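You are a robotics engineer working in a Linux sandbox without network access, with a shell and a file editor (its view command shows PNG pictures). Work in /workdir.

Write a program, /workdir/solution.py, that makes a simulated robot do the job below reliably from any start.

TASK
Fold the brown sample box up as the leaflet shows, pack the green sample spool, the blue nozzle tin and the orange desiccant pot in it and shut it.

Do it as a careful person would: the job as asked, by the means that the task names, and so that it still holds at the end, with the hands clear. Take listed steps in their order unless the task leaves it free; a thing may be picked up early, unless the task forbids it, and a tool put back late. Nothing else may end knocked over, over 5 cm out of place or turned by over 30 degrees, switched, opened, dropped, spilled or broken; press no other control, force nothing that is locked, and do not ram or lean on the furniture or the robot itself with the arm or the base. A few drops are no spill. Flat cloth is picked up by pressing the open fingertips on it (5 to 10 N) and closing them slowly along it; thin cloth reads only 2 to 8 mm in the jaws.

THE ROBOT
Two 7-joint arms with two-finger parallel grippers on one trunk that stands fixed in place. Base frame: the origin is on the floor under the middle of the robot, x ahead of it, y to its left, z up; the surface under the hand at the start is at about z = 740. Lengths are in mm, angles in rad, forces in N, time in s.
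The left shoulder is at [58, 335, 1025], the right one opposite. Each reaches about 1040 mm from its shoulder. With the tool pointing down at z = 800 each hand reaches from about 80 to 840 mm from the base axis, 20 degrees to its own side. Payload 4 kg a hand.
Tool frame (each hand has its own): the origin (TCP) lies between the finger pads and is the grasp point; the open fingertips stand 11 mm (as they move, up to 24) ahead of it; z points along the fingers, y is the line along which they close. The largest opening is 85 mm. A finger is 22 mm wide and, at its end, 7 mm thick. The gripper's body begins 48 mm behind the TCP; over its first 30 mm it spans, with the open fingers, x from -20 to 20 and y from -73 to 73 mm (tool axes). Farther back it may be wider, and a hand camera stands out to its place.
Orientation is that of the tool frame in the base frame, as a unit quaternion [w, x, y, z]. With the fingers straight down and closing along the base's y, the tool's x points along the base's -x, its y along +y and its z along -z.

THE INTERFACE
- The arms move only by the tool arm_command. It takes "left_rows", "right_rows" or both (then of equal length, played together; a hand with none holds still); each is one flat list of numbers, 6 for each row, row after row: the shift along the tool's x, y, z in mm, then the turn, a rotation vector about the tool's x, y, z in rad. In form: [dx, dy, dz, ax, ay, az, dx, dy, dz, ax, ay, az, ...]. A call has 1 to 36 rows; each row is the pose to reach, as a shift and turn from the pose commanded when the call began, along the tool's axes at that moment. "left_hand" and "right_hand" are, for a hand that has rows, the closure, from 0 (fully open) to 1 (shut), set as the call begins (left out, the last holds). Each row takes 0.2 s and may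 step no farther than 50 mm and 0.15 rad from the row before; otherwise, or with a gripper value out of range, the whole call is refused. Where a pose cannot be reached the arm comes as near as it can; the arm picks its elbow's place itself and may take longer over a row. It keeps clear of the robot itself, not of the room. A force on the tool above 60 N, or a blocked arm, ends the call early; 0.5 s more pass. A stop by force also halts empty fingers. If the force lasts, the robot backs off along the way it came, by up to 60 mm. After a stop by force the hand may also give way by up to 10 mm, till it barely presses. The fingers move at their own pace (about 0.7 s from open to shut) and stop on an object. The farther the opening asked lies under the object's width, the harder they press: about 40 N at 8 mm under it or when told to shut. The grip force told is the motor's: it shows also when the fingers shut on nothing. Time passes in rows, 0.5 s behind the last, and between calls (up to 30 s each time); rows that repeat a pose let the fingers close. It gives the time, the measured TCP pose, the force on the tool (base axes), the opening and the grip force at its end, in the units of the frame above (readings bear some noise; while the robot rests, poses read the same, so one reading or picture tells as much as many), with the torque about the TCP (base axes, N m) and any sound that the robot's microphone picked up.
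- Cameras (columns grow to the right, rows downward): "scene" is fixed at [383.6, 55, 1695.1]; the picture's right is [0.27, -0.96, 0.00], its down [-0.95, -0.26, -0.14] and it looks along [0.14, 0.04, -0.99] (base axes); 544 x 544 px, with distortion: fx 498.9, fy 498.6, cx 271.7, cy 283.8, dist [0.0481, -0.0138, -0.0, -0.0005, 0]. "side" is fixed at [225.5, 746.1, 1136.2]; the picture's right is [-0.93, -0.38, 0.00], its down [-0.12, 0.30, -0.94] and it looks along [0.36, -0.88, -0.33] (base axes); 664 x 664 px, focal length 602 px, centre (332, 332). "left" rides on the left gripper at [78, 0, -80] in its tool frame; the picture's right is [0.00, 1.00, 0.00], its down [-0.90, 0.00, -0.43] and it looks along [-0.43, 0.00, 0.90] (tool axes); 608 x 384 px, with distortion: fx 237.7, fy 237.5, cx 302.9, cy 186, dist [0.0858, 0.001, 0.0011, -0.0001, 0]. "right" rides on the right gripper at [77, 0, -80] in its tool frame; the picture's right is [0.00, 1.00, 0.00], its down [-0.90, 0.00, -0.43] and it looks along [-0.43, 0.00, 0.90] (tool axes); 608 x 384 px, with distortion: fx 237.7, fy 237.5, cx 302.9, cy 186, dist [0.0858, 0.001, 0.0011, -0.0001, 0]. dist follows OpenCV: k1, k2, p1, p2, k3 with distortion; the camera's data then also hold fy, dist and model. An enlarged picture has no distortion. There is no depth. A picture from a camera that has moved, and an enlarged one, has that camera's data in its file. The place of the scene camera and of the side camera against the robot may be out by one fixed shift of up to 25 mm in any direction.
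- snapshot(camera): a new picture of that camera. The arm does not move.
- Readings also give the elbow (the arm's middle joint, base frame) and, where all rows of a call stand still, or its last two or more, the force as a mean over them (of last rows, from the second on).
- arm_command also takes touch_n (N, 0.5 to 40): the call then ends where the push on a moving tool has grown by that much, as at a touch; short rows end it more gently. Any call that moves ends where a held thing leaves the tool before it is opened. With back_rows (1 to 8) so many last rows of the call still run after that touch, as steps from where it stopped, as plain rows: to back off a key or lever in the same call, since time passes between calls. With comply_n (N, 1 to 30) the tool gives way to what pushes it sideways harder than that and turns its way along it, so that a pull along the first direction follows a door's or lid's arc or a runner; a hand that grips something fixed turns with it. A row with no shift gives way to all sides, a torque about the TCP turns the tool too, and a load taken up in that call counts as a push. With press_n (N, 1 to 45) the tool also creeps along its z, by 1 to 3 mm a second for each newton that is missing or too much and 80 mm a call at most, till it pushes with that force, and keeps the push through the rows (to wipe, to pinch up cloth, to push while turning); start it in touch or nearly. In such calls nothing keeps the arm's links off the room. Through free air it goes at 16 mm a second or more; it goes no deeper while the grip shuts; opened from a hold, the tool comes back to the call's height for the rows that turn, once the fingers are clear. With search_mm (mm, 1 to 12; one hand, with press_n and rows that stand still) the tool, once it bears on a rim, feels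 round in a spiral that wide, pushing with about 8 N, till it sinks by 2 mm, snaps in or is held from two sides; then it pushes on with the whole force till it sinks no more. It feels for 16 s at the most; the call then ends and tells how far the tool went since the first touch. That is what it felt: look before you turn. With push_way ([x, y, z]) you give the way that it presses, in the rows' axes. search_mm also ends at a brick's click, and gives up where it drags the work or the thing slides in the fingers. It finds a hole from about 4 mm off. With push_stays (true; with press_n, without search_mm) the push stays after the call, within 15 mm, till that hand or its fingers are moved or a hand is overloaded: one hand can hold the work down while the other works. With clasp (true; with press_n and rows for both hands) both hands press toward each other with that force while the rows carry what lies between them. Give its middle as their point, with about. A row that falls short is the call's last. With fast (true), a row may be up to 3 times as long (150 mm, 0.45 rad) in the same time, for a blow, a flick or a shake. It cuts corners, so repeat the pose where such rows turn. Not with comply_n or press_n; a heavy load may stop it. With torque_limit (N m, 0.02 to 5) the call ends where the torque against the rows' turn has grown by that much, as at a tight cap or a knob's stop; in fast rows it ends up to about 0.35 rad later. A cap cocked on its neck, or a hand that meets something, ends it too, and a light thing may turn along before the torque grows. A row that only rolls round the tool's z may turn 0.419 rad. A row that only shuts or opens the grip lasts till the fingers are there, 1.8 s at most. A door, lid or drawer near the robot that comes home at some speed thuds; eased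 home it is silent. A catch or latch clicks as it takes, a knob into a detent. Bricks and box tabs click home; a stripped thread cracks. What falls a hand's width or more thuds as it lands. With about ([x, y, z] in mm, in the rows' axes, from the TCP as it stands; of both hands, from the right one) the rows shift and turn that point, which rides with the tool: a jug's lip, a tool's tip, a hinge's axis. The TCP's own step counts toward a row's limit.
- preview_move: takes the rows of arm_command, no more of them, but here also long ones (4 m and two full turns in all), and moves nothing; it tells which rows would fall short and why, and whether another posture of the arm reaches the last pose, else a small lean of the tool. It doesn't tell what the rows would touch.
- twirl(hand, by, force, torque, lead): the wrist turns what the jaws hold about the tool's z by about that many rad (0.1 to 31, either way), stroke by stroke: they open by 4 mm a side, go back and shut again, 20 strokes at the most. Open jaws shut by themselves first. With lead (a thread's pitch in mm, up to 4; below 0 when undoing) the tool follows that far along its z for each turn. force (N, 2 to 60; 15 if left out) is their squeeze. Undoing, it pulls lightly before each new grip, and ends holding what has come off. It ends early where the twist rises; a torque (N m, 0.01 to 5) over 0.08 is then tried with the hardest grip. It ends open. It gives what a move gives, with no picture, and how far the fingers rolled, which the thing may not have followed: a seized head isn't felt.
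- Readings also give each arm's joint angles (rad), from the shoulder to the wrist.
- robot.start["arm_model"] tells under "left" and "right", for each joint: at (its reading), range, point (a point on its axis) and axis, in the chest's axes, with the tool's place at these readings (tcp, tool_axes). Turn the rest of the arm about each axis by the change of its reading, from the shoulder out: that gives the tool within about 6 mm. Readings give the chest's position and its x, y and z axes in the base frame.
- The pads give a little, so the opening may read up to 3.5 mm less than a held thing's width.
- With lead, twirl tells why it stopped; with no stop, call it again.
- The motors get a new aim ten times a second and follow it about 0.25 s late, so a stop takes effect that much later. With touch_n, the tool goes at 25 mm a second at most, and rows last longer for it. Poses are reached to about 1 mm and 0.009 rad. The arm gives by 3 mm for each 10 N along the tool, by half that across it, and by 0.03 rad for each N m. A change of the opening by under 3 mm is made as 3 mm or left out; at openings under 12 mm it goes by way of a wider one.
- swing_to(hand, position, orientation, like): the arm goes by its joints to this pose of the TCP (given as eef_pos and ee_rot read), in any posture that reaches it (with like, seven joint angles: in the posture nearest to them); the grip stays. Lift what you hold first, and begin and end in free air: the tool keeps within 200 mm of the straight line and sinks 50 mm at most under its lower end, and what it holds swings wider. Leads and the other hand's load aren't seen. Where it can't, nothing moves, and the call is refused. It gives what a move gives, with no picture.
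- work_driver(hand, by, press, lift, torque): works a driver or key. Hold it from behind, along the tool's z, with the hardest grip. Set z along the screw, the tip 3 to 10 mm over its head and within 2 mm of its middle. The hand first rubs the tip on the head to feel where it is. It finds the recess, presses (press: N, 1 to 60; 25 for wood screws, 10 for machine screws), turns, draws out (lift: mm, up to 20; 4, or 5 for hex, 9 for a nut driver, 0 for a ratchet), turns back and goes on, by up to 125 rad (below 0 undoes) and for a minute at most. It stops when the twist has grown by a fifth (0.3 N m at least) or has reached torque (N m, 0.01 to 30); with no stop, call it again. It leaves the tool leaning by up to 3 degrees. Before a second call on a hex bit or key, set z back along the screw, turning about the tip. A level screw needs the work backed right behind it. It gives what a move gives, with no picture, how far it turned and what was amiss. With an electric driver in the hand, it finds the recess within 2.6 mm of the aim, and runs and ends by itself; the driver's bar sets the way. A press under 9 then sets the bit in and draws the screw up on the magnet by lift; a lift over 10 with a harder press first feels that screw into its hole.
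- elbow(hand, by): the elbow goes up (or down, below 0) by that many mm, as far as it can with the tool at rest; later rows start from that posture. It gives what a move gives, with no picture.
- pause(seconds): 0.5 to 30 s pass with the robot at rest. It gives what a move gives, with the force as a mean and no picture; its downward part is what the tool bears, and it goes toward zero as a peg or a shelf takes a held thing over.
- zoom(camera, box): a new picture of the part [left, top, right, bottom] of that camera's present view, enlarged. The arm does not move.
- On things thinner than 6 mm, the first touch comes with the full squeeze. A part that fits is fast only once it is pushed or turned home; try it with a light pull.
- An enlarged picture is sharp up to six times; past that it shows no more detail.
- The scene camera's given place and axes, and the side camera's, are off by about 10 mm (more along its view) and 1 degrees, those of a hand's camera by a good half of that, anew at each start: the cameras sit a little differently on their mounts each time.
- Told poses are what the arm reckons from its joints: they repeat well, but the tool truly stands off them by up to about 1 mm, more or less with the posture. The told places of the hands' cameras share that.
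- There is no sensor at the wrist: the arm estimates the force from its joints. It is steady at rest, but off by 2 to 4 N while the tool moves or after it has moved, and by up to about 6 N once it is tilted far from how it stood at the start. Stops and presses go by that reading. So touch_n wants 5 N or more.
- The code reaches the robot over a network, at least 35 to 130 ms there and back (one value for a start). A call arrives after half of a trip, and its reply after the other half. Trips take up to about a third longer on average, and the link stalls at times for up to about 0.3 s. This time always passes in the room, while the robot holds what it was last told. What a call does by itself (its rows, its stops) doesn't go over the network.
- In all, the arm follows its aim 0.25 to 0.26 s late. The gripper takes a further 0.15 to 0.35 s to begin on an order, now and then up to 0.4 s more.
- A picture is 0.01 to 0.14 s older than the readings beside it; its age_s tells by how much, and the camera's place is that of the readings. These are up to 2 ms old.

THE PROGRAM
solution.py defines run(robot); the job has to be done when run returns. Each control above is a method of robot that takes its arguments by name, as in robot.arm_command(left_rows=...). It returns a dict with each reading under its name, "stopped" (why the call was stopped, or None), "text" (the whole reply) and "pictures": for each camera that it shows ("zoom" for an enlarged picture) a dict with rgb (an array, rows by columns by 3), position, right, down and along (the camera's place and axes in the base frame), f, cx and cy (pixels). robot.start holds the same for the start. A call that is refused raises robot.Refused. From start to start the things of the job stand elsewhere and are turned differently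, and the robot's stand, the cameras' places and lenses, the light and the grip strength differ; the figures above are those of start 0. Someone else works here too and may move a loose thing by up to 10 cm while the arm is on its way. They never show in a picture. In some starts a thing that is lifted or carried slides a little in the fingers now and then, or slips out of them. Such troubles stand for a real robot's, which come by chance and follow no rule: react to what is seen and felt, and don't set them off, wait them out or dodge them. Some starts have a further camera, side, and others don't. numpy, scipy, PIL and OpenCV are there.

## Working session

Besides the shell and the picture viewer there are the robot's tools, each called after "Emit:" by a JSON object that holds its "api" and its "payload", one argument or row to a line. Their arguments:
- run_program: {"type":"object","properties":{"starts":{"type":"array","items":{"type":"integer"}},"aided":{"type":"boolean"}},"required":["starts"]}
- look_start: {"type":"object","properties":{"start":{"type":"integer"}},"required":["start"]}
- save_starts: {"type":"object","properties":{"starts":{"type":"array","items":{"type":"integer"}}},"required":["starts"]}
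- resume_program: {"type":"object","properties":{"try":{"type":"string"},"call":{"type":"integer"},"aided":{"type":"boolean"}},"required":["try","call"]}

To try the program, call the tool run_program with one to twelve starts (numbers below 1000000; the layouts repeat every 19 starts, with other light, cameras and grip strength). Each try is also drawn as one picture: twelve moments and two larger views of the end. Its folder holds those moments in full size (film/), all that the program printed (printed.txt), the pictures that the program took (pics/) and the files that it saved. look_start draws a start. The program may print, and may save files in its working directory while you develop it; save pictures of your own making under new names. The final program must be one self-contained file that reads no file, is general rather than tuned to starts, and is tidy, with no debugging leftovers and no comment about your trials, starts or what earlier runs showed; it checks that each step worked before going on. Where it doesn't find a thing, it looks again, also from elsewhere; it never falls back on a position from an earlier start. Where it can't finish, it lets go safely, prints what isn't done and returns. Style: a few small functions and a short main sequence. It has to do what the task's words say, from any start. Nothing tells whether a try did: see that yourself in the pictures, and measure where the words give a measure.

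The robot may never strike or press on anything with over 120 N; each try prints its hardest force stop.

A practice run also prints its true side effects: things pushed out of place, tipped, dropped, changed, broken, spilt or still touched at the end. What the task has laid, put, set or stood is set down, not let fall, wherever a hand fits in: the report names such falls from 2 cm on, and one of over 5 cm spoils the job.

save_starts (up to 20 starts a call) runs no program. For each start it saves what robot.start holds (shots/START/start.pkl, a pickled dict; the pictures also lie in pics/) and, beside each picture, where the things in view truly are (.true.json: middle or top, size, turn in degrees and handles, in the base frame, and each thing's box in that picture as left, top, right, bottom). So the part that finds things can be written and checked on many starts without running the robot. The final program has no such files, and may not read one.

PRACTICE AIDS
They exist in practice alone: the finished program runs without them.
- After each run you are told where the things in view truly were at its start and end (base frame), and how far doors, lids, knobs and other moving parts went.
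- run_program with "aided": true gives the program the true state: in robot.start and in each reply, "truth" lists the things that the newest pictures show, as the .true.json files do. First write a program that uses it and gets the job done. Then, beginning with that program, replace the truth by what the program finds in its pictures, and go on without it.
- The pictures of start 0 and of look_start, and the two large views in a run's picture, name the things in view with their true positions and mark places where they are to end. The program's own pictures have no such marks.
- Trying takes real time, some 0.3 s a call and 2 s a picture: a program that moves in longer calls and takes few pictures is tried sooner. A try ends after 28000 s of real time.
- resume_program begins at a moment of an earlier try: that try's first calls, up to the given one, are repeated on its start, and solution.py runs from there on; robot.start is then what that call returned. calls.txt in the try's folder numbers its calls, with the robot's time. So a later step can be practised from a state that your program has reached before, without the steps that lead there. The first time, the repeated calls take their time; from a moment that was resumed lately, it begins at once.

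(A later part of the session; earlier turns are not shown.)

```bash
cd /workdir && cat parts/d_steps.py
```

```text
# ---------------------------------------------------------------- folding the tray

FLOOR = 2.5         # the height at which fingertips bear on flat card
BEAR = 15.          # N with which a finger bears on an edge, so that friction lifts it
SET = 6.            # s for which a crease is held overbent, so that it stays


def chain_end(lengths, bends, short=0.):
    """Where the outer face of a chain of bent panels ends, less short: (out from the crease, up)."""
    slopes = np.cumsum(bends)
    lengths = np.r_[lengths[:-1], lengths[-1] - short]
    return np.array([lengths @ cos(slopes) + 1.5 * sin(slopes[-1]),
                     lengths @ sin(slopes) + 1.5 - 1.5 * cos(slopes[-1])])


def push(slope, along, across):
    """A force toward the crease along a panel at this slope, and across it the way it folds."""
    return across * unit(slope + 90) - along * unit(slope)


def holder_options(box, spots):
    """Ways to press on the card, at one or more points each; the hand leans only along its narrow side."""
    for spot, heading, lean in itertools.product(spots, range(0, 360, 45), (0, -10, 10, -20, 20)):
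        points = np.atleast_2d(spot) + [0, 0, FINGER * abs(sin(lean))]
        yield 0., None, [box.pose(point, heading, lean * unit(heading)) for point in points]


class Team:
    """A step in which one hand holds the card down, and answers each push, while the other works on it.

    Making a team plans the step.  Its bends are those at which the creases should rest afterward.
    """
    height, weight, openings = TRAVEL, 28., (0, 0)      # of the way in; N of the hold; of worker and holder

    def __init__(self, scene, options, holds):
        self.scene, self.arms = scene, scene.arms
        workers, holders = (ranked(ways, scene.obstacles(), self.height) for ways in (options, holds))
        least = 6
        while True:
            self.cost, room, work, hold = best_pair(workers, holders, self.mismatch, least)
            if not work:
                raise Trouble('no room for both hands')
            if scene.allows(hold, work):
                break
            unfit = next((plan for plan in (work, hold) if not scene.allows(plan)), None)
            workers, holders = ([plan for plan in plans if plan is not unfit] for plans in (workers, holders))
            least = least if unfit else room + 5
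        self.hand, self.choice, self.path = work.hand, work.choice, work.path
        self.holder, (self.spot, *self.later) = hold.hand, hold.path

    def mismatch(self, choice, hold):
        return 0.

    def holding(self, force=(0, 0, 0)):
        return pressing(self.holder, self.spot, [-force[0], -force[1], -self.weight])

    def begin(self):
        self.arms.enter(self.holder, self.spot, self.openings[1], self.height)
        self.arms.move({self.holder: [raised(self.spot, 60)]})
        self.scene.confirm()
        self.arms.move({self.holder: [raised(self.spot, 12), self.spot, self.holding()]})
        self.arms.enter(self.hand, self.path[0], self.openings[0], self.height)

    def stroke(self, steps, opening=None, holds=None):
        """Runs the working hand through (pose, force); the other stays, or goes through holds."""
        turns = lambda pose: 360 * np.round((self.path[0][3] - pose[3]) / 360)
        work = [pressing(self.hand, pose + [0, 0, 0, turns(pose), 0, 0], force) for pose, force in steps]
        self.arms.move({self.hand: work, self.holder: holds or [self.holding(force) for _, force in steps]},
                       None if opening is None else {self.hand: opening})

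    def glide(self, poses, opening=None):
        self.stroke([(pose, np.zeros(3)) for pose in poses], opening)

    def end(self):
        """Lets go, and leaves by the way that the hands came."""
        for hand, opening in zip((self.hand, self.holder), self.openings):
            if self.arms.opening(hand) < opening - 5:
                self.arms.grip(hand, opening)
        with contextlib.suppress(Trouble):
            if self.arms.away(self.hand):
                self.arms.move({self.hand: [raised(pose, self.height) for pose in (self.arms.aim[self.hand], self.path[0])]})
            self.arms.park(self.hand, height=self.height)
        if self.arms.aim[self.holder][2] < self.spot[2]:
            self.arms.move({self.holder: [self.spot]})
        self.arms.park(self.holder, self.hand, height=self.height)

    def done(self):
        return all(abs(self.scene.bends[name] - bend) < 18 for name, bend in self.bends.items())


def at_crease(crease, choice, place, force=(0, 0), tilt=0.):
    """The pose and force for shut fingers whose inner lower edge is at place, (out, up) from the crease."""
    spot, heading, lean = choice[0], choice[1], np.add(choice[2], [tilt, 0])
    axes = tool_axes([0, 0, 0, heading, *lean])
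    tip = [place[0], spot, place[1] + 7 * abs(axes[2, 1])] + FINGER * axes[:, 0] * np.sign(axes[0, 0])
    return crease.pose(tip, heading, lean), spin([force[0], 0, force[1]], crease.yaw)


class Fold(Team):
    """Folds a chain of panels about a crease whose frame has x pointing out along the flat card."""
    shares, slope, grip, force = [1], 60, 7, 8

    def __init__(self, scene, crease, spots, holds):
        self.crease, self.length = crease, sum(self.lengths)
        reach = [(self.length + 7, 0), (self.length / 2, self.length / 2), chain_end(self.lengths, self.shapes[-1], 8)]
        usable = [spot for spot in spots if not scene.brink(crease.world([self.length, spot, 0]))]
        choices = itertools.product(usable, (0, 180), itertools.product((0, -8), (0, -12, 12, -22, 22)))
        options = [(abs(choice[0]) / 25 - choice[2][0] / 2, choice, [at_crease(crease, choice, place)[0] for place in reach])
                   for choice in choices]
        super().__init__(scene, options, holder_options(scene.box, [(*hold, FLOOR) for hold in holds]))

    def mismatch(self, choice, hold):
        return abs(self.crease.local(hold[:3])[1] - choice[0]) / 12

    def trace(self, points):
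        self.stroke([at_crease(self.crease, self.choice, *point) for point in points])

    def feel_edge(self, force):
        """Bears on the flat panel's edge and sets the crease by where that is."""
        start, edge = self.length + 7, (self.length, 0)
        self.trace([((start, 10),), ((start, 0), (0, -5))])
        for _ in range(3):
            self.trace([(edge, (-force, -5))] * 2)
            miss = (self.arms.pose(self.hand) - at_crease(self.crease, self.choice, edge)[0])[:2] @ unit(self.crease.yaw)
            self.crease = self.crease.part(miss, 0, 0)
            if abs(miss) < 2:
                return
        raise Trouble('no edge where the panel should end')

    def lift(self):
        """Lifts the edge by friction, far enough to leave it standing off the table."""
        for force in (BEAR, BEAR + 3, BEAR + 6):
            self.feel_edge(force)
            points = [(chain_end(self.lengths, np.multiply(self.shares, s)), push(s, force, min(s / 6 - 2, 3)))
                      for s in np.arange(0, self.slope + 1, 5)]
            self.trace(points[:7])
            held = np.linalg.norm(self.arms.give(self.hand)) > 4
            if held:
                self.trace(points[7:])
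                self.arms.wait(2)
            (out, up), far = points[-1 if held else 6][0], self.length + 7
            self.trace([((out + 10, up + 2),), ((far, up * 0.7),), ((far, 1),)])
            if held:
                return
        raise Trouble('the edge slips off the fingers')

    def bend(self):
        """Pushes the panels through their shapes, reaching past the edge, and holds the last."""
        points = []
        for bends in self.shapes:
            slope = sum(bends)
            place = chain_end(self.lengths, bends, self.grip * (slope >= 90)) - [0, self.grip * (slope < 90)]
            points.append((np.maximum(place, [-np.inf, 1]), push(slope, 4 * max(0, cos(slope)), 4)))
        self.trace(points + [(points[-1][0], push(slope, 0, self.force))])
        self.arms.wait(SET)
        self.trace([(place,) for place, _ in points[:len(points) // 4:-1]])

    def work(self):
        if sum(max(0, self.scene.bends.get(name, 0)) for name in self.bends) < 40:
            self.lift()
        else:
            self.trace([((self.length + 7, 1),)])
        self.bend()


class Side(Fold):
    lengths, grip, force, shapes = [41.3], 8, 10, np.linspace([20], [153], 12)

    def __init__(self, scene, side):
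        sign, self.bends = SIDES[side], {f'{side} side': 88, f'{side} front ear': -24, f'{side} back ear': -24}
        super().__init__(scene, scene.box.part(91.5 * sign, 0, 90 - 90 * sign), (0, -30, 30),
                         [(-55 * sign, y) for y in (-30, 0, 30)])


class Ears(Team):
    """Swings in the two ears of a side, and sets that side upright again."""

    def __init__(self, scene, side):
        self.box, self.sign = scene.box, SIDES[side]
        self.bends = {f'{side} front ear': 86, f'{side} back ear': 86}
        leans = [(0, 0)] + [lean * unit(way) for lean in (10, 20) for way in range(0, 360, 45)]
        options = [(0., choice, [pose for end in (-1, 1) for pose in self.sweep(choice, end)[::2]])
                   for choice in itertools.product(range(0, 360, 45), leans)]
        super().__init__(scene, options, holder_options(self.box, [(-50 * self.sign, y, FLOOR) for y in (-25, 0, 25)]))

    def touching(self, choice, point, way):
        """The pose of shut fingers beside an upright panel that passes through the point and faces this way."""
        axes, (point, out) = tool_axes([0, 0, 0, choice[0], *choice[1]]), np.array([point, [*unit(way), 0]]) * [self.sign, 1, 1]
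        return self.box.pose(point + out * (1.5 + abs(out @ axes[:, :2]) @ [FINGER, 9] + 25 * max(0, out @ axes[:, 2])), *choice)

    def sweep(self, choice, end):
        """Poses that swing an ear round; the fingers roll toward its root, so as not to drag the side in."""
        return [self.touching(choice, [*[92.5, 65.7 * end] + np.interp(angle, [10, 90], [43, 28]) * unit(end * (angle + 90)), 12],
                              end * angle) for angle in np.linspace(-55, 152, 15)]

    def work(self):
        for end in (-1, 1):
            poses = self.sweep(self.choice, end)
            self.glide([raised(poses[0], 62)] + poses)
            self.arms.wait(SET)
            self.glide(poses[:7:-1] + [raised(poses[8], 62)])
        self.glide([self.touching(self.choice, [x, 0, z], 0) for x, z in ((110, 62), (110, 26), *[(88, 26)] * 3, (110, 26))])


class Front(Fold):
    """Raises the front wall with its top and the inner wall."""
    lengths, shares, slope, grip, force = [41.1, 6.8, 38.1], (0, 0.7, 0.3), 65, 16, 4
    shapes = [(0, 15, 3), (0, 24, 6), (8, 32, 10), (20, 38, 13), (35, 40, 13), (50, 40, 13), (70, 36, 12), (92, 32, 8)]
    bends = {'front wall': 49, 'wall top': 24, 'inner wall': 7}

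    def __init__(self, scene):
        super().__init__(scene, scene.box.part(0, -69, -90), (0, -20, 20), [(x, 45) for x in (-30, 0, 30)])

    def work(self):
        super().work()
        self.trace([((60, 50),)])


def drawback(opening):
    """How far the open fingertips stand behind the shut ones."""
    return 57 * (cos(5.9) - np.sqrt(1 - (opening / 114 - sin(5.9)) ** 2))


def straddling(crease, choice, place, opening, lean):
    """The pose of open jaws, leaning outward, whose inner pad ends at place, (out, up) from the crease."""
    spot, heading, aside = choice
    out, up = place + opening / 2 * unit(-lean) - drawback(opening) * unit(90 - lean)
    return crease.pose([out, spot, up], heading, (lean, aside))


class Lock(Team):
    """One hand rolls the inner wall over the ears and pinches it; the other then presses its tabs home."""
    height, openings, bends = 110., (44, 0), {'front wall': 90, 'wall top': 84, 'inner wall': 96}
    # Bends of the three creases and the hand's lean, for each opening of the jaws.
    stages = [[((30, 24, 7), 10), ((49, 24, 7), 14), ((70, 30, 15), 20), ((86, 30, 18), 25), ((86, 36, 30), 25),
               ((87, 45, 45), 25)], [((90, 55, 55), 25)], [((90, 65, 63), 22)], [((90, 74, 68), 12)], [((90, 82, 71), 2)]]

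    def __init__(self, scene):
        self.crease = scene.box.part(0, -69, -90)
        options = [(0., choice, [self.rolling(choice, *shape)[0] for stage in self.stages for shape in stage])
                   for choice in itertools.product((-35, 35), (-90, 90), (0, -10, 10))]
        holds = holder_options(scene.box, [[(x / 2, 45, FLOOR), (x, -64, 44)] for x in (-72, 72)])
        # A fingertip that leans outward would bear on the wall itself, and not drive the tabs down.
        super().__init__(scene, options, [hold for hold in holds if hold[2][0][4:] @ unit(self.crease.yaw) < 1])

    def rolling(self, choice, bends, lean):
        """The pose, force and opening that hold the panels in this shape."""
        place = chain_end(Front.lengths, bends, 8) + 7 * np.clip((180 - lean - sum(bends)) / 15, 0, 1) * unit(-lean)
        opening = 44 if sum(bends) < 180 else (1.5 - place[0]) / cos(lean)
        return straddling(self.crease, choice, place, opening, lean), [0, 0, 3 * min(0, cos(sum(bends)))], opening

    def pinch(self, opening, pull=0.):
        """Moves the jaws on the doubled wall, low down, while the hand pulls it outward."""
        width = self.arms.opening(self.hand)
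        pose = straddling(self.crease, self.choice, np.array([1.5 - width, 6]), width, 0)
        self.stroke([(pose, spin([pull, 0, 0], self.crease.yaw))] * 4, opening)

    def work(self):
        self.arms.clicks = 0
        for stage in self.stages:
            steps = [self.rolling(self.choice, *shape) for shape in stage]
            self.stroke([step[:2] for step in steps + steps[-1:] * 2], steps[-1][2])
        self.pinch(29)
        for _ in range(8):
            self.pinch(0, 14)
            if self.arms.opening(self.hand) < 12.5:
                break
            self.pinch(self.arms.opening(self.hand) + 4, 14)
        self.pinch(0)
        floor, self.spot = self.spot, self.later[0]
        self.arms.move({self.holder: [floor, raised(floor, 62), raised(self.spot, 62), self.spot, self.holding()]})
        for self.weight in (30, 36, 42, 48):
            self.pinch(15)
            if self.arms.clicks >= 2:
                return
            self.pinch(0)
        self.pinch(70)
        raise Trouble('the tabs do not click')

    def done(self):
        return self.arms.clicks >= 2 or super().done()


# ---------------------------------------------------------------- folding the lid

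class Wing(Fold):
    lengths, shapes = [31], np.linspace([20], [157], 13)

    def __init__(self, scene, side):
        sign, self.bends = SIDES[side], {f'{side} wing': 94}
        super().__init__(scene, scene.box.part(86.8 * sign, 187, 90 - 90 * sign), (0, -12, 12),
                         [(-48 * sign, y) for y in (160, 187, 210)])


class Flap(Fold):
    """Bends the flap only so far that it springs against the front wall, which keeps the lid shut."""
    lengths, shapes, bends = [32.4], np.linspace([20], [95], 13), {'flap': 59}

    def __init__(self, scene):
        super().__init__(scene, scene.box.part(0, 238, 90), (0, -40, 40), [(x, 135) for x in (-50, 0, 50)])


BACK = 41.2         # the back wall's height


class Back(Team):
    """One hand holds a side wall; the other swings the back wall up by a wing, which keeps the lid straight."""
    height, weight, openings, bends = 185., 0., (30, 24), {'back wall': 40}

    def __init__(self, scene):
        self.crease = scene.box.part(0, 69, 90)
        options = [(0., choice, [self.on_wing(choice, bend) for bend in (0, 45, 90)])
                   for choice in itertools.product((-85.5, 85.5), (0, 180))]
        holds = [(0., None, [scene.box.pose([x, -28, 24], heading, (0, -lean))])
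                 for x, heading, lean in itertools.product((-91.5, 91.5), (-90, 90), (20, 35))]
        super().__init__(scene, options, holds)

    def on_wing(self, choice, bend, off=0.):
        """The pose of jaws on a wing when the back wall stands at this angle, or drawn off it."""
        spot, heading = choice
        lean = 42 - 0.8 * bend
        out, up = chain_end([BACK + 62], [bend]) + 18 * unit(bend + 90) + off * unit(90 - lean)
        return self.crease.pose([out, spot, up], heading, (lean, 0))

    def work(self):
        swing = lambda bends: [self.on_wing(self.choice, bend) for bend in bends]
        self.arms.grip(self.holder, 0)
        self.glide(swing([0]))
        self.glide(swing([0] * 4), 0)
        self.glide(swing(range(0, 91, 6)))
        self.arms.wait(SET)
        self.glide(swing(range(90, 50, -6)))
        self.glide(swing([54] * 4), 30)
        self.glide([self.on_wing(self.choice, 54, 40)])


class Shut(Team):
    """One hand rolls the lid over; the other backs the front wall, then tucks the flap in."""
    height, weight, bends = 185., 0., {'back wall': 87, 'lid': 92, 'flap': 89}
    # Bends of the back wall and the lid, how far from its crease the lid is pushed, the hand's lean and its push.
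    roll = [(16, 0, 145, 45, 0), (20, 0, 104, 45, 0), (40, 0, 104, 45, 0), (55, 4, 100, 45, 0), (70, 8, 100, 40, 0),
            (72, 8, 36, 35, 0), (80, 9, 36, 28, 1), (90, 12, 36, 20, 2), (90, 25, 36, 15, 4), (90, 40, 36, 10, 4),
            (90, 52, 36, 8, 4), (89, 66, 36, 8, 4)]
    press = [(88, 78, 36, 0, 9), *[(88, 85, 36, 0, 13)] * 4]
    # The way of the other finger, (out, up) from the front wall's foot, its lean and its push.
    tuck = [((12, 28), 20, 0), ((0.5, 28), 20, 0), ((16, 36), 0, 0), ((16, 62), 0, 0), ((7, 62), 0, 0), ((0, 54), 0, 3),
            ((-5, 49), 0, 4), ((-10, 45), 0, 5), ((-5, 45), 0, 0)]

    def __init__(self, scene):
        self.crease, self.front = scene.box.part(0, 69, 90), scene.box.part(0, -69, -90)
        choices = [(0, 0, (0, aside)) for aside in (0, -10, 10)]
        options = [(0., choice, [self.closing(choice, *shape)[0] for shape in self.roll[::2] + self.press[-1:]]) for choice in choices]
        holds = [(0., None, [at_crease(self.front, choice, place, tilt=lean)[0] for place, lean, _ in self.tuck]) for choice in choices]
        super().__init__(scene, options, holds)

    def closing(self, choice, wall, lid, reach, tilt, force):
        return at_crease(self.crease, choice, chain_end([BACK, reach], [wall, lid]), push(wall + lid, 0, force), tilt)

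    def close(self, shapes):
        self.stroke([self.closing(self.choice, *shape) for shape in shapes])

    def work(self):
        way = [pressing(self.holder, pose, spin([-force, 0, 0], self.front.yaw)) for pose, (*_, force) in zip(self.later, self.tuck[1:])]
        self.spot = way[0]
        self.close(self.roll)
        self.scene.bends.update({'back wall': 46, 'lid': 38})       # where the lid would spring back to
        self.arms.move({self.holder: way[1:-1]})
        self.spot = way[-2]
        self.close(self.press)
        self.spot = way[-1]
        self.close(self.press[1:] + [(88, 82, 36, 0, 6)])
        self.arms.move({self.holder: [way[4], way[1]]})
        self.spot = way[1]
        self.close(self.roll[-2:-1])

    def done(self):
        return super().done() and not self.scene.in_sight
```

```bash
cd /workdir && cat parts/e_main.py; cat dev/tracer.py; cat dev/brief.sh dev/logs.sh dev/lk.sh
```

```text
# ---------------------------------------------------------------- moving things

class Solo:
    """A step for one hand.  Making it plans it."""
    bends = {}

    def __init__(self, scene, options, but=None):
        self.scene, self.arms = scene, scene.arms
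        plan = next(filter(scene.allows, ranked(options, scene.obstacles(but))[:30]), None)
        if not plan:
            raise Trouble('no hand can get there')
        self.cost, self.hand, self.choice, self.path = plan[:4]

    def end(self):
        self.arms.park(self.hand)


def grasp(frame, size, heading, lean, height=0.):
    """The pose of jaws that hold an item by its length when it stands in this frame, at this height."""
    up = 5 + FINGER * abs(sin(lean)) - drawback(size[0])
    aside = (up - size[2] / 2) * np.tan(np.radians(lean))
    return frame.pose([*aside * unit(heading), up + height], heading, lean * unit(heading))


def walls(box):
    """Small balls that cover the tray's walls."""
    corners = [(44, 69), (91.5, 66), (91.5, -66), (-91.5, -66), (-91.5, 66), (-44, 69)]
    rim = refine(np.pad(corners, [(0, 0), (0, 4)]), 8)[:, :3]
    return [[*box.world(point + [0, 0, z]), 3] for point in rim for z in (10, 25, 40)]


class Pack(Solo):
    """Picks an item up and sets it down at its place in the tray."""

    def __init__(self, scene, name, steady):
        self.name, self.item, (size, place, *_) = name, scene.items[name], ITEMS[name]
        self.steady, self.width, self.gape = steady, size[0], size[0] + (12 if scene.packed(name) else 22)
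        obstacles, options = np.array(scene.balls(set(scene.items) - {name}) + walls(scene.box)), []
        headings = range(0, 360, 15) if size[0] == size[1] else (90, 270)
        for heading, lean, turn in itertools.product(headings, (0, -12, 12, -24, 24), (0, 180)):
            pick, put = grasp(self.item, size, heading, lean), grasp(scene.box.part(*place, turn - heading), size, heading, lean, 3)
            put[3] = pick[3] + wrap(put[3] - pick[3])
            room = gap(arm_balls('left', np.array([pick, raised(pick, 30)]), self.gape), obstacles[:, :3], obstacles[:, 3])
            if room > -4:
                path = [pick, pick + [0, 0, 49, 0, 0, 0], put + [0, 0, 46, 0, 0, 0], put]
                options.append((abs(put[3] - pick[3]) / 90 + max(0, 8 - room) * 2, None, path))
        super().__init__(scene, options, name)

    def begin(self):
        """Hovers over the item and makes sure of it with the hand's camera; steady, it has been seen there twice."""
        self.arms.enter(self.hand, self.path[0], self.gape)
        self.arms.move({self.hand: [self.path[1]] * 2})
        item = find_item(self.scene.view(self.hand), ITEMS[self.name], ITEMS[self.name].near, self.item.origin, 14)
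        if item and np.linalg.norm(item.origin - self.item.origin) < 11:
            self.path[:2, :3] += (item.origin - self.item.origin) / 2
        elif not self.steady:
            raise Trouble(f'the {self.name} has been moved')

    def work(self):
        pick, up, over, put = self.path
        self.scene.stowed.discard(self.name)
        self.arms.move({self.hand: [up, pick]})
        self.arms.grip(self.hand, self.width - 6)
        if abs(self.arms.opening(self.hand) - self.width + 1) > 4:
            raise Trouble(f'the {self.name} is not in the fingers')
        self.arms.move({self.hand: [up, over]}, step=30, carrying=True)
        self.scene.confirm()
        self.arms.move({self.hand: [put + [0, 0, 8, 0, 0, 0], put]}, step=30, carrying=True)
        self.scene.stowed.add(self.name)

    def end(self):
        """Lets go; an item that is still up in the fingers goes back to where it stood first."""
        pick, up, _, put = self.path
        aim = self.arms.aim[self.hand]
        if aim[2] > put[2] + 4 and abs(self.arms.opening(self.hand) - self.width + 1) < 4:
            with contextlib.suppress(Trouble):
                self.arms.move({self.hand: [raised(aim, up[2]), up, pick]}, step=30)
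        self.arms.grip(self.hand, max(self.width + 12, self.arms.opening(self.hand)))
        super().end()

    def done(self):
        return self.scene.placed(self.name)


class Slide(Solo):
    """Slides the box through these frames: the tray by its front wall, the flat blank under the fingertips."""

    def __init__(self, scene, frames):
        self.goal, self.tray = frames[-1], scene.bends.get('inner wall', 0) > 70
        if self.tray:
            options = [(0., None, [frame.pose([0, -65.6, 15], heading) for frame in frames]) for heading in (0, 180)]
        else:
            options = holder_options(scene.box, [[scene.box.local(frame.world([0, 35, FLOOR])) for frame in frames]])
        super().__init__(scene, options)

    def begin(self):
        self.arms.enter(self.hand, self.path[0], 30 * self.tray)
        self.arms.move({self.hand: [raised(self.path[0], 60)]})
        self.scene.confirm()

    def work(self):
        self.arms.move({self.hand: [raised(self.path[0], 12), self.path[0]]})
        self.arms.grip(self.hand, 0)
        self.scene.box = self.goal
        path = [pressing(self.hand, pose, [0, 0, 0 if self.tray else -15]) for pose in self.path]
        self.arms.move({self.hand: path + [self.path[-1]]}, step=20, carrying=True)

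    def end(self):
        self.arms.grip(self.hand, 30 * self.tray)
        super().end()

    def done(self):
        return self.scene.box.near(self.goal, 30)


class Seat(Solo):
    """Presses the front of the tucked lid down until it lies level."""
    level = False

    def __init__(self, scene):
        super().__init__(scene, holder_options(scene.box, [(0, -30, BACK + 3)]))

    def begin(self):
        self.arms.enter(self.hand, self.path[0])
        self.scene.confirm()

    def work(self):
        self.arms.move({self.hand: [pressing(self.hand, self.path[0], [0, 0, -3])] * 3}, step=15)
        self.level = self.arms.pose(self.hand)[2] < self.path[0][2] + 3

    def done(self):
        return self.level and not self.scene.in_sight


def route(box, x, y, yaw):
    """Frames that lead from the box's to this one, turning about the middle of the open box."""
    start, goal = box.part(0, 100, 0), Frame(x, y, box.yaw + wrap(yaw - box.yaw)).part(0, 100, 0)
    way = np.linspace([*start.origin[:2], start.yaw], [*goal.origin[:2], goal.yaw], 16)
    return [Frame(*values).part(0, -100, 0) for values in way]


def blank_routes(scene):
    """Ways to drag the blank a little, each with what speaks against it."""
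    for shift in itertools.product(range(-180, 61, 20), range(-120, 121, 30)):
        x, y = scene.box.origin[:2] + shift
        if x > scene.top[0, 0] + 95:
            yield 10 * any(shift) + np.hypot(*shift) / 12 + np.hypot(x - 480, y) / 15, route(scene.box, x, y, scene.box.yaw)


def tray_routes(scene):
    """Ways to turn the tray so that its lid lies to the left, where both hands reach all of it."""
    for x, y, yaw in itertools.product(scene.top[0, 0] + np.arange(80, 300, 25), range(-140, 61, 25), (-12, 0)):
        yield np.hypot(x - min(490, scene.top[1, 0] - 270), y + 30) / 10, route(scene.box, x, y, yaw)


def make_room(scene, steps, routes):
    """Slides the box, if that helps, to where these steps are easiest."""
    trial, rated = copy.copy(scene), []
    trial.arms = None
    for cost, frames in sorted(routes(scene), key=lambda option: option[0]):
        if len(rated) < 4 and scene.passable(frames):
            trial.box = frames[-1]
            trial.items = {name: frame for name, frame in scene.items.items() if not scene.packed(name)}
            try:
                cost += Slide(scene, frames).cost / 2 + sum(kind(trial, *details).cost for kind, *details in steps)
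                rated.append((cost, frames))
            except Trouble:
                pass
    if not rated:
        raise Trouble('there is no place where the hands can do that')
    frames = min(rated, key=lambda option: option[0])[1]
    if not frames[-1].near(scene.box, 1):
        attempt(scene, Slide(scene, frames))


# ---------------------------------------------------------------- the job

TRAY = [(Side, 'left'), (Side, 'right'), (Ears, 'left'), (Ears, 'right'), (Front,), (Lock,)]
LID = [(Wing, 'left'), (Wing, 'right'), (Flap,), (Back,), (Shut,), (Seat,)]


def attempt(scene, step):
    """Does a step, clears the hands and looks whether it has worked."""
    try:
        step.begin()
        step.work()
    except Trouble as trouble:
        print(f'{type(step).__name__}: {trouble}')
    with contextlib.suppress(Trouble):
        step.end()
    scene.arms.park(*HANDS)
    scene.look(step.bends)
    if step.done():
        scene.bends.update(step.bends)
        return True


def work_through(scene, steps, routes):
    """Does these steps in their order, with the box where there is room for them."""
    make_room(scene, steps, routes)
    for index, (kind, *details) in enumerate(steps):
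        for _ in range(4):
            try:
                step = kind(scene, *details)
            except Trouble:
                make_room(scene, steps[index:], routes)
                continue
            if attempt(scene, step):
                break
        else:
            raise Trouble(f'the step {kind.__name__} {" ".join(details)} keeps failing')


def pack(scene, name):
    """Packs an item; if it comes to lie off its place, it is set right as far as the fingers fit in."""
    seen = []
    try:
        while not scene.placed(name):
            if len(seen) == 6:
                raise Trouble(f'the {name} does not get to its place')
            seen.append(scene.items.get(name) or scene.search(name))
            attempt(scene, Pack(scene, name, any(seen[-1].near(frame, 4) for frame in seen[:-1])))
    except Trouble:
        if not scene.packed(name):
            raise


def shortfall(scene):
    """What is not done."""
    done = {'folding the tray': scene.bends.get('inner wall', 0) > 78,
            **{f'packing the {name}': scene.packed(name) for name in ITEMS},
            'shutting the lid': scene.bends.get('lid', 0) > 78}
    return ', '.join(part for part in done if not done[part])


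def run(robot):
    arms = Arms(robot)
    scene = Scene(arms)
    try:
        arms.park(*HANDS)
        scene.survey()
        work_through(scene, TRAY, blank_routes)
        for name in (SPOOL, TIN, POT):
            pack(scene, name)
        work_through(scene, LID, tray_routes)
        print('The box is folded, packed and shut.')
    except Trouble as trouble:
        with contextlib.suppress(Trouble):
            arms.park(*HANDS)
        print(f'Stopped, as {trouble}. Not done: {shortfall(scene)}.')
"""Runs the real program with logging against the truth (when aided)."""
import load
from exp import *
import time,traceback,json
N=[0]; LAST={}
def tb():
    b=TRUE.get('brown sample box'); return b and Frame(*b['centre'][:2],b['yaw'])
NAMES={'lid flap':'flap','left lid wing':'left wing','right lid wing':'right wing'}
def true_bends(): return {NAMES.get(n,n):t['now'] for n,t in TRUE.items() if 'now' in t}
class Robot:
    def __init__(s,r): s.r=r; s.start=r.start; s.Refused=r.Refused; take(r.start); s.clock=0; s.n=0
    def __getattr__(s,name):
        def f(**k):
            r=getattr(s.r,name)(**k); s.n+=1; LAST['new']=take(r) if name in('snapshot','zoom') else {}; s.clock=r.get('clock',s.clock)
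            if name in('snapshot','zoom'): c='zoom' if name=='zoom' else k['camera']; LAST[c]=r['pictures'][c]; LAST[c+'_new']=LAST['new']
            if name=='preview_move' and 'short by' in r['text']: log('   preview',len(k),LAST.get('room'),re.findall('.*short by.*',r['text'])[0][:150])
            if name=='swing_to': log(f'   ! #{s.n} swing',k['hand'],np.array(r[k['hand']+'_joint angles']),f't{s.clock:.0f}')
            for hd in HANDS:
                J=r.get(hd+'_joint angles')
                if J is not None:
                    if (J[1]<0)!=LAST.get(hd+'flip',False): log(f'   ! #{s.n} {hd} j2 now {J[1]:.2f}',np.array(J),r[hd+'_eef_pos'],r[hd+'_elbow'])
                    LAST[hd+'flip']=J[1]<0
                    if name=='arm_command': print(s.n,hd,*J,*r[hd+'_eef_pos'],*r[hd+'_ee_rot'],*r[hd+'_elbow'],file=open('joints.txt','a'))
            h=re.findall('heard:.*',r['text'])
            if r.get('stopped') or h or ('short by' in r['text'] and name!='preview_move'): log(f"   t{s.clock:.0f} #{s.n}",(r.get('stopped') or '')[:70],*h,*[x[:120] for x in re.findall('.*short by.*',r['text'])])
            return r
        return f
def pack(p): return {**p,'rgb':cv2.imencode('.png',p['rgb'])[1]}
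def state(S): return dict(box=np.r_[S.box.origin[:2],S.box.yaw],bends=dict(S.bends),top=S.top,stowed=set(S.stowed),items={n:np.r_[f.origin[:2],f.yaw] for n,f in S.items.items()},lenses={c:(l.error.copy(),l.white) for c,l in S.lenses.items()},aim={h:a.copy() for h,a in S.arms.aim.items()})
def install():
    look=Scene.look
    def look2(S,aims={}):
        before=state(S); t=time.time()
        try: look(S,aims)
        finally:
            R=S.arms.robot; T=tb(); B=true_bends(); new=set(LAST.get('scene_new',{}))|set(LAST.get('zoom_new',{})); new={NAMES.get(n,n) for n in new}
            pickle.dump(dict(before=before,after=state(S),aims=aims,wide=pack(LAST['scene']),close=pack(LAST['zoom']),true=dict(TRUE),new=new),open(f'look{R.n:03d}.pkl','wb'))
            d=lambda f,g:np.r_[g.local(f.origin)[:2],wrap(f.yaw-g.yaw)]
            msg=f'  look t{R.clock:.0f} #{R.n} box {np.r_[S.box.origin[:2],S.box.yaw]}'
            if T: msg+=f' err {d(S.box,T)} '+' '.join(f"{short(n)}={B[n]:.0f}"+(f'~{S.bends[n]:.0f}' if n in aims else '') for n in B if n in aims or (abs(B[n])>1.5 and abs(B[n]-LAST.get('B',{}).get(n,0))>4))
            else: msg+=' '+' '.join(f'{short(n)}~{S.bends[n]:.0f}' for n in aims)
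            LAST['B']=B
            for n in ITEMS:
                f=S.items.get(n); t=TRUE.get(n)
                if not f: msg+=f' NO {n[-4:]}'
                elif t and np.linalg.norm(f.origin[:2]-t['centre'][:2])>5: msg+=f" {n[-4:]} off {f.origin[:2]-t['centre'][:2]}"
                if t and t.get('tilt',0)>10: msg+=f" {n[-4:]} tilt {t['tilt']}"
            log(msg)
    Scene.look=look2
    att=load.attempt
    def att2(S,step):
        log(type(step).__name__,getattr(step,'name',''),step.hand,f'{step.cost:.0f}',step.choice if step.choice is not None else '',*(['room',LAST['room'][0]] if isinstance(step,Team) else []))
        ok=att(S,step)
        if not ok: log('  NOT DONE')
        if isinstance(step,Pack) and tb() and step.name in TRUE: log('   at',tb().local(np.array(TRUE[step.name]['centre'])-[0,0,740]))
        if isinstance(step,(Shut,Seat)) and tb(): log('   END',' '.join(f"{short(n)}={t['now']:.0f}"+(f"@{t['centre'][2]-740:.0f}" if short(n) in('flap','lid') else '') for n,t in TRUE.items() if 'now' in t and short(n) in ('flap','lid','bw','top','iw','LLW','RLW')))
        return ok
    load.attempt=att2
    fi=load.find_item
    def fi2(view,item,lk,middle,stray):
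        f=fi(view,item,lk,middle,stray)
        if stray<20:
            n=[n for n in ITEMS if ITEMS[n] is item][0]; t=TRUE.get(n)
            view.known=0*view.known; log('   hover',round(match(view,lk,[item.shape],f.origin if f else middle,2 if f else 14,[f.yaw if f else 0])[1],2),f and (f.origin[:2]-middle[:2]),t and f and f.origin[:2]-t['centre'][:2])
        return f
    load.find_item=fi2
    bp=load.best_pair
    def bp2(*a):
        r=bp(*a); LAST['room']=r[2] and (round(r[1]),r[2].hand,r[2].path[0].round(),r[3].path[0].round()); return r
    load.best_pair=bp2
    load.print=lambda *a:log('  !',*a)
def traced(robot):
    install()
    try: load.run(Robot(robot))
    except Exception: log(traceback.format_exc())
def restore(robot,run,n):
    """The scene as it was after look n of that run."""
    install(); d=pickle.load(open(glob.glob(f'/workdir/runs/{run}*/look{n:03d}.pkl')[0],'rb'))['after']
    robot.start=dict(robot.pause(seconds=0.5)); R=Robot(robot); R.n=n+1; A=Arms(R); A.aim=d['aim']; S=Scene(A)
    S.box=Frame(*d['box']); S.bends=d['bends']; S.top=d['top']; S.stowed=d.get('stowed',set()); S.items={n:Frame(*v) for n,v in d['items'].items()}
    for c,(e,w) in d['lenses'].items(): S.lenses[c].error,S.lenses[c].white=e,w
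    return S

def spyglass(S,names,point=(0,-66,30),size=120,cam='side'):
    """Logs true bends after every stroke."""
    R=S.arms.robot; stroke=Team.stroke
    def lk(tag=''):
        new=view(R.r,S.box.world(point),size,cam); B=true_bends(); R.n+=1
        log(f'    t{R.clock:.0f}',tag,' '.join(f"{short(n)}={B[n]:.0f}"+('' if n in {NAMES.get(k,k) for k in new} else '?') for n in names if n in B),*[f'{h[0]} {spin(S.arms.give(h),-S.box.yaw)} w{S.arms.opening(h):.1f}/{S.arms.reading[h+"_gripper_force"]:.0f}N' for h in HANDS if S.arms.opening(h)>2 or not getattr(S,'brief',0)])
    def st(T,*a,**k): stroke(T,*a,**k); lk()
    Team.stroke=st; return lk
#!/bin/bash
# only what is out of the ordinary
n=${1:-$(ls /workdir/runs | sort | tail -1 | cut -d_ -f1)}
for d in /workdir/runs/${n}_*; do echo "== $(basename $d)"; awk '/^[A-Z]/{step=$0; shown=0} /NOT DONE|!|stopped|Traceback|Error|END|short by/&&!/preview/{if(!shown){print step; shown=1}; if(/NOT DONE/)print last; else print substr($0,1,190)} /look/{last=$0}' $d/log.txt; done; date
#!/bin/bash
# prints the logs of the newest (or given) run number
n=${1:-$(ls /workdir/runs | sort | tail -1 | cut -d_ -f1)}
for d in /workdir/runs/${n}_*; do echo "== $(basename $d)"; cat $d/log.txt; done; date
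#!/bin/bash
/workdir/dev/logs.sh $1 | grep -v preview | sed -E 's/ +/ /g; s/L[A-Z]+=[0-9]+\?? //g; s/R[A-Z]+=[0-9]+\?? //g; s/(\.[0-9])[0-9]+/\1/g' | awk '/^ box/{printf " |%s\n",$0; next}{printf "%s%s", $0, (/^ t[0-9]+ fw|^ t[0-9]+ top/?"":"\n")}' | cut -c1-200
```

```bash
cd /workdir && cat solution.py
```

```text
import sys; sys.path.insert(0,'/workdir/dev')
from tracer import traced as run
```

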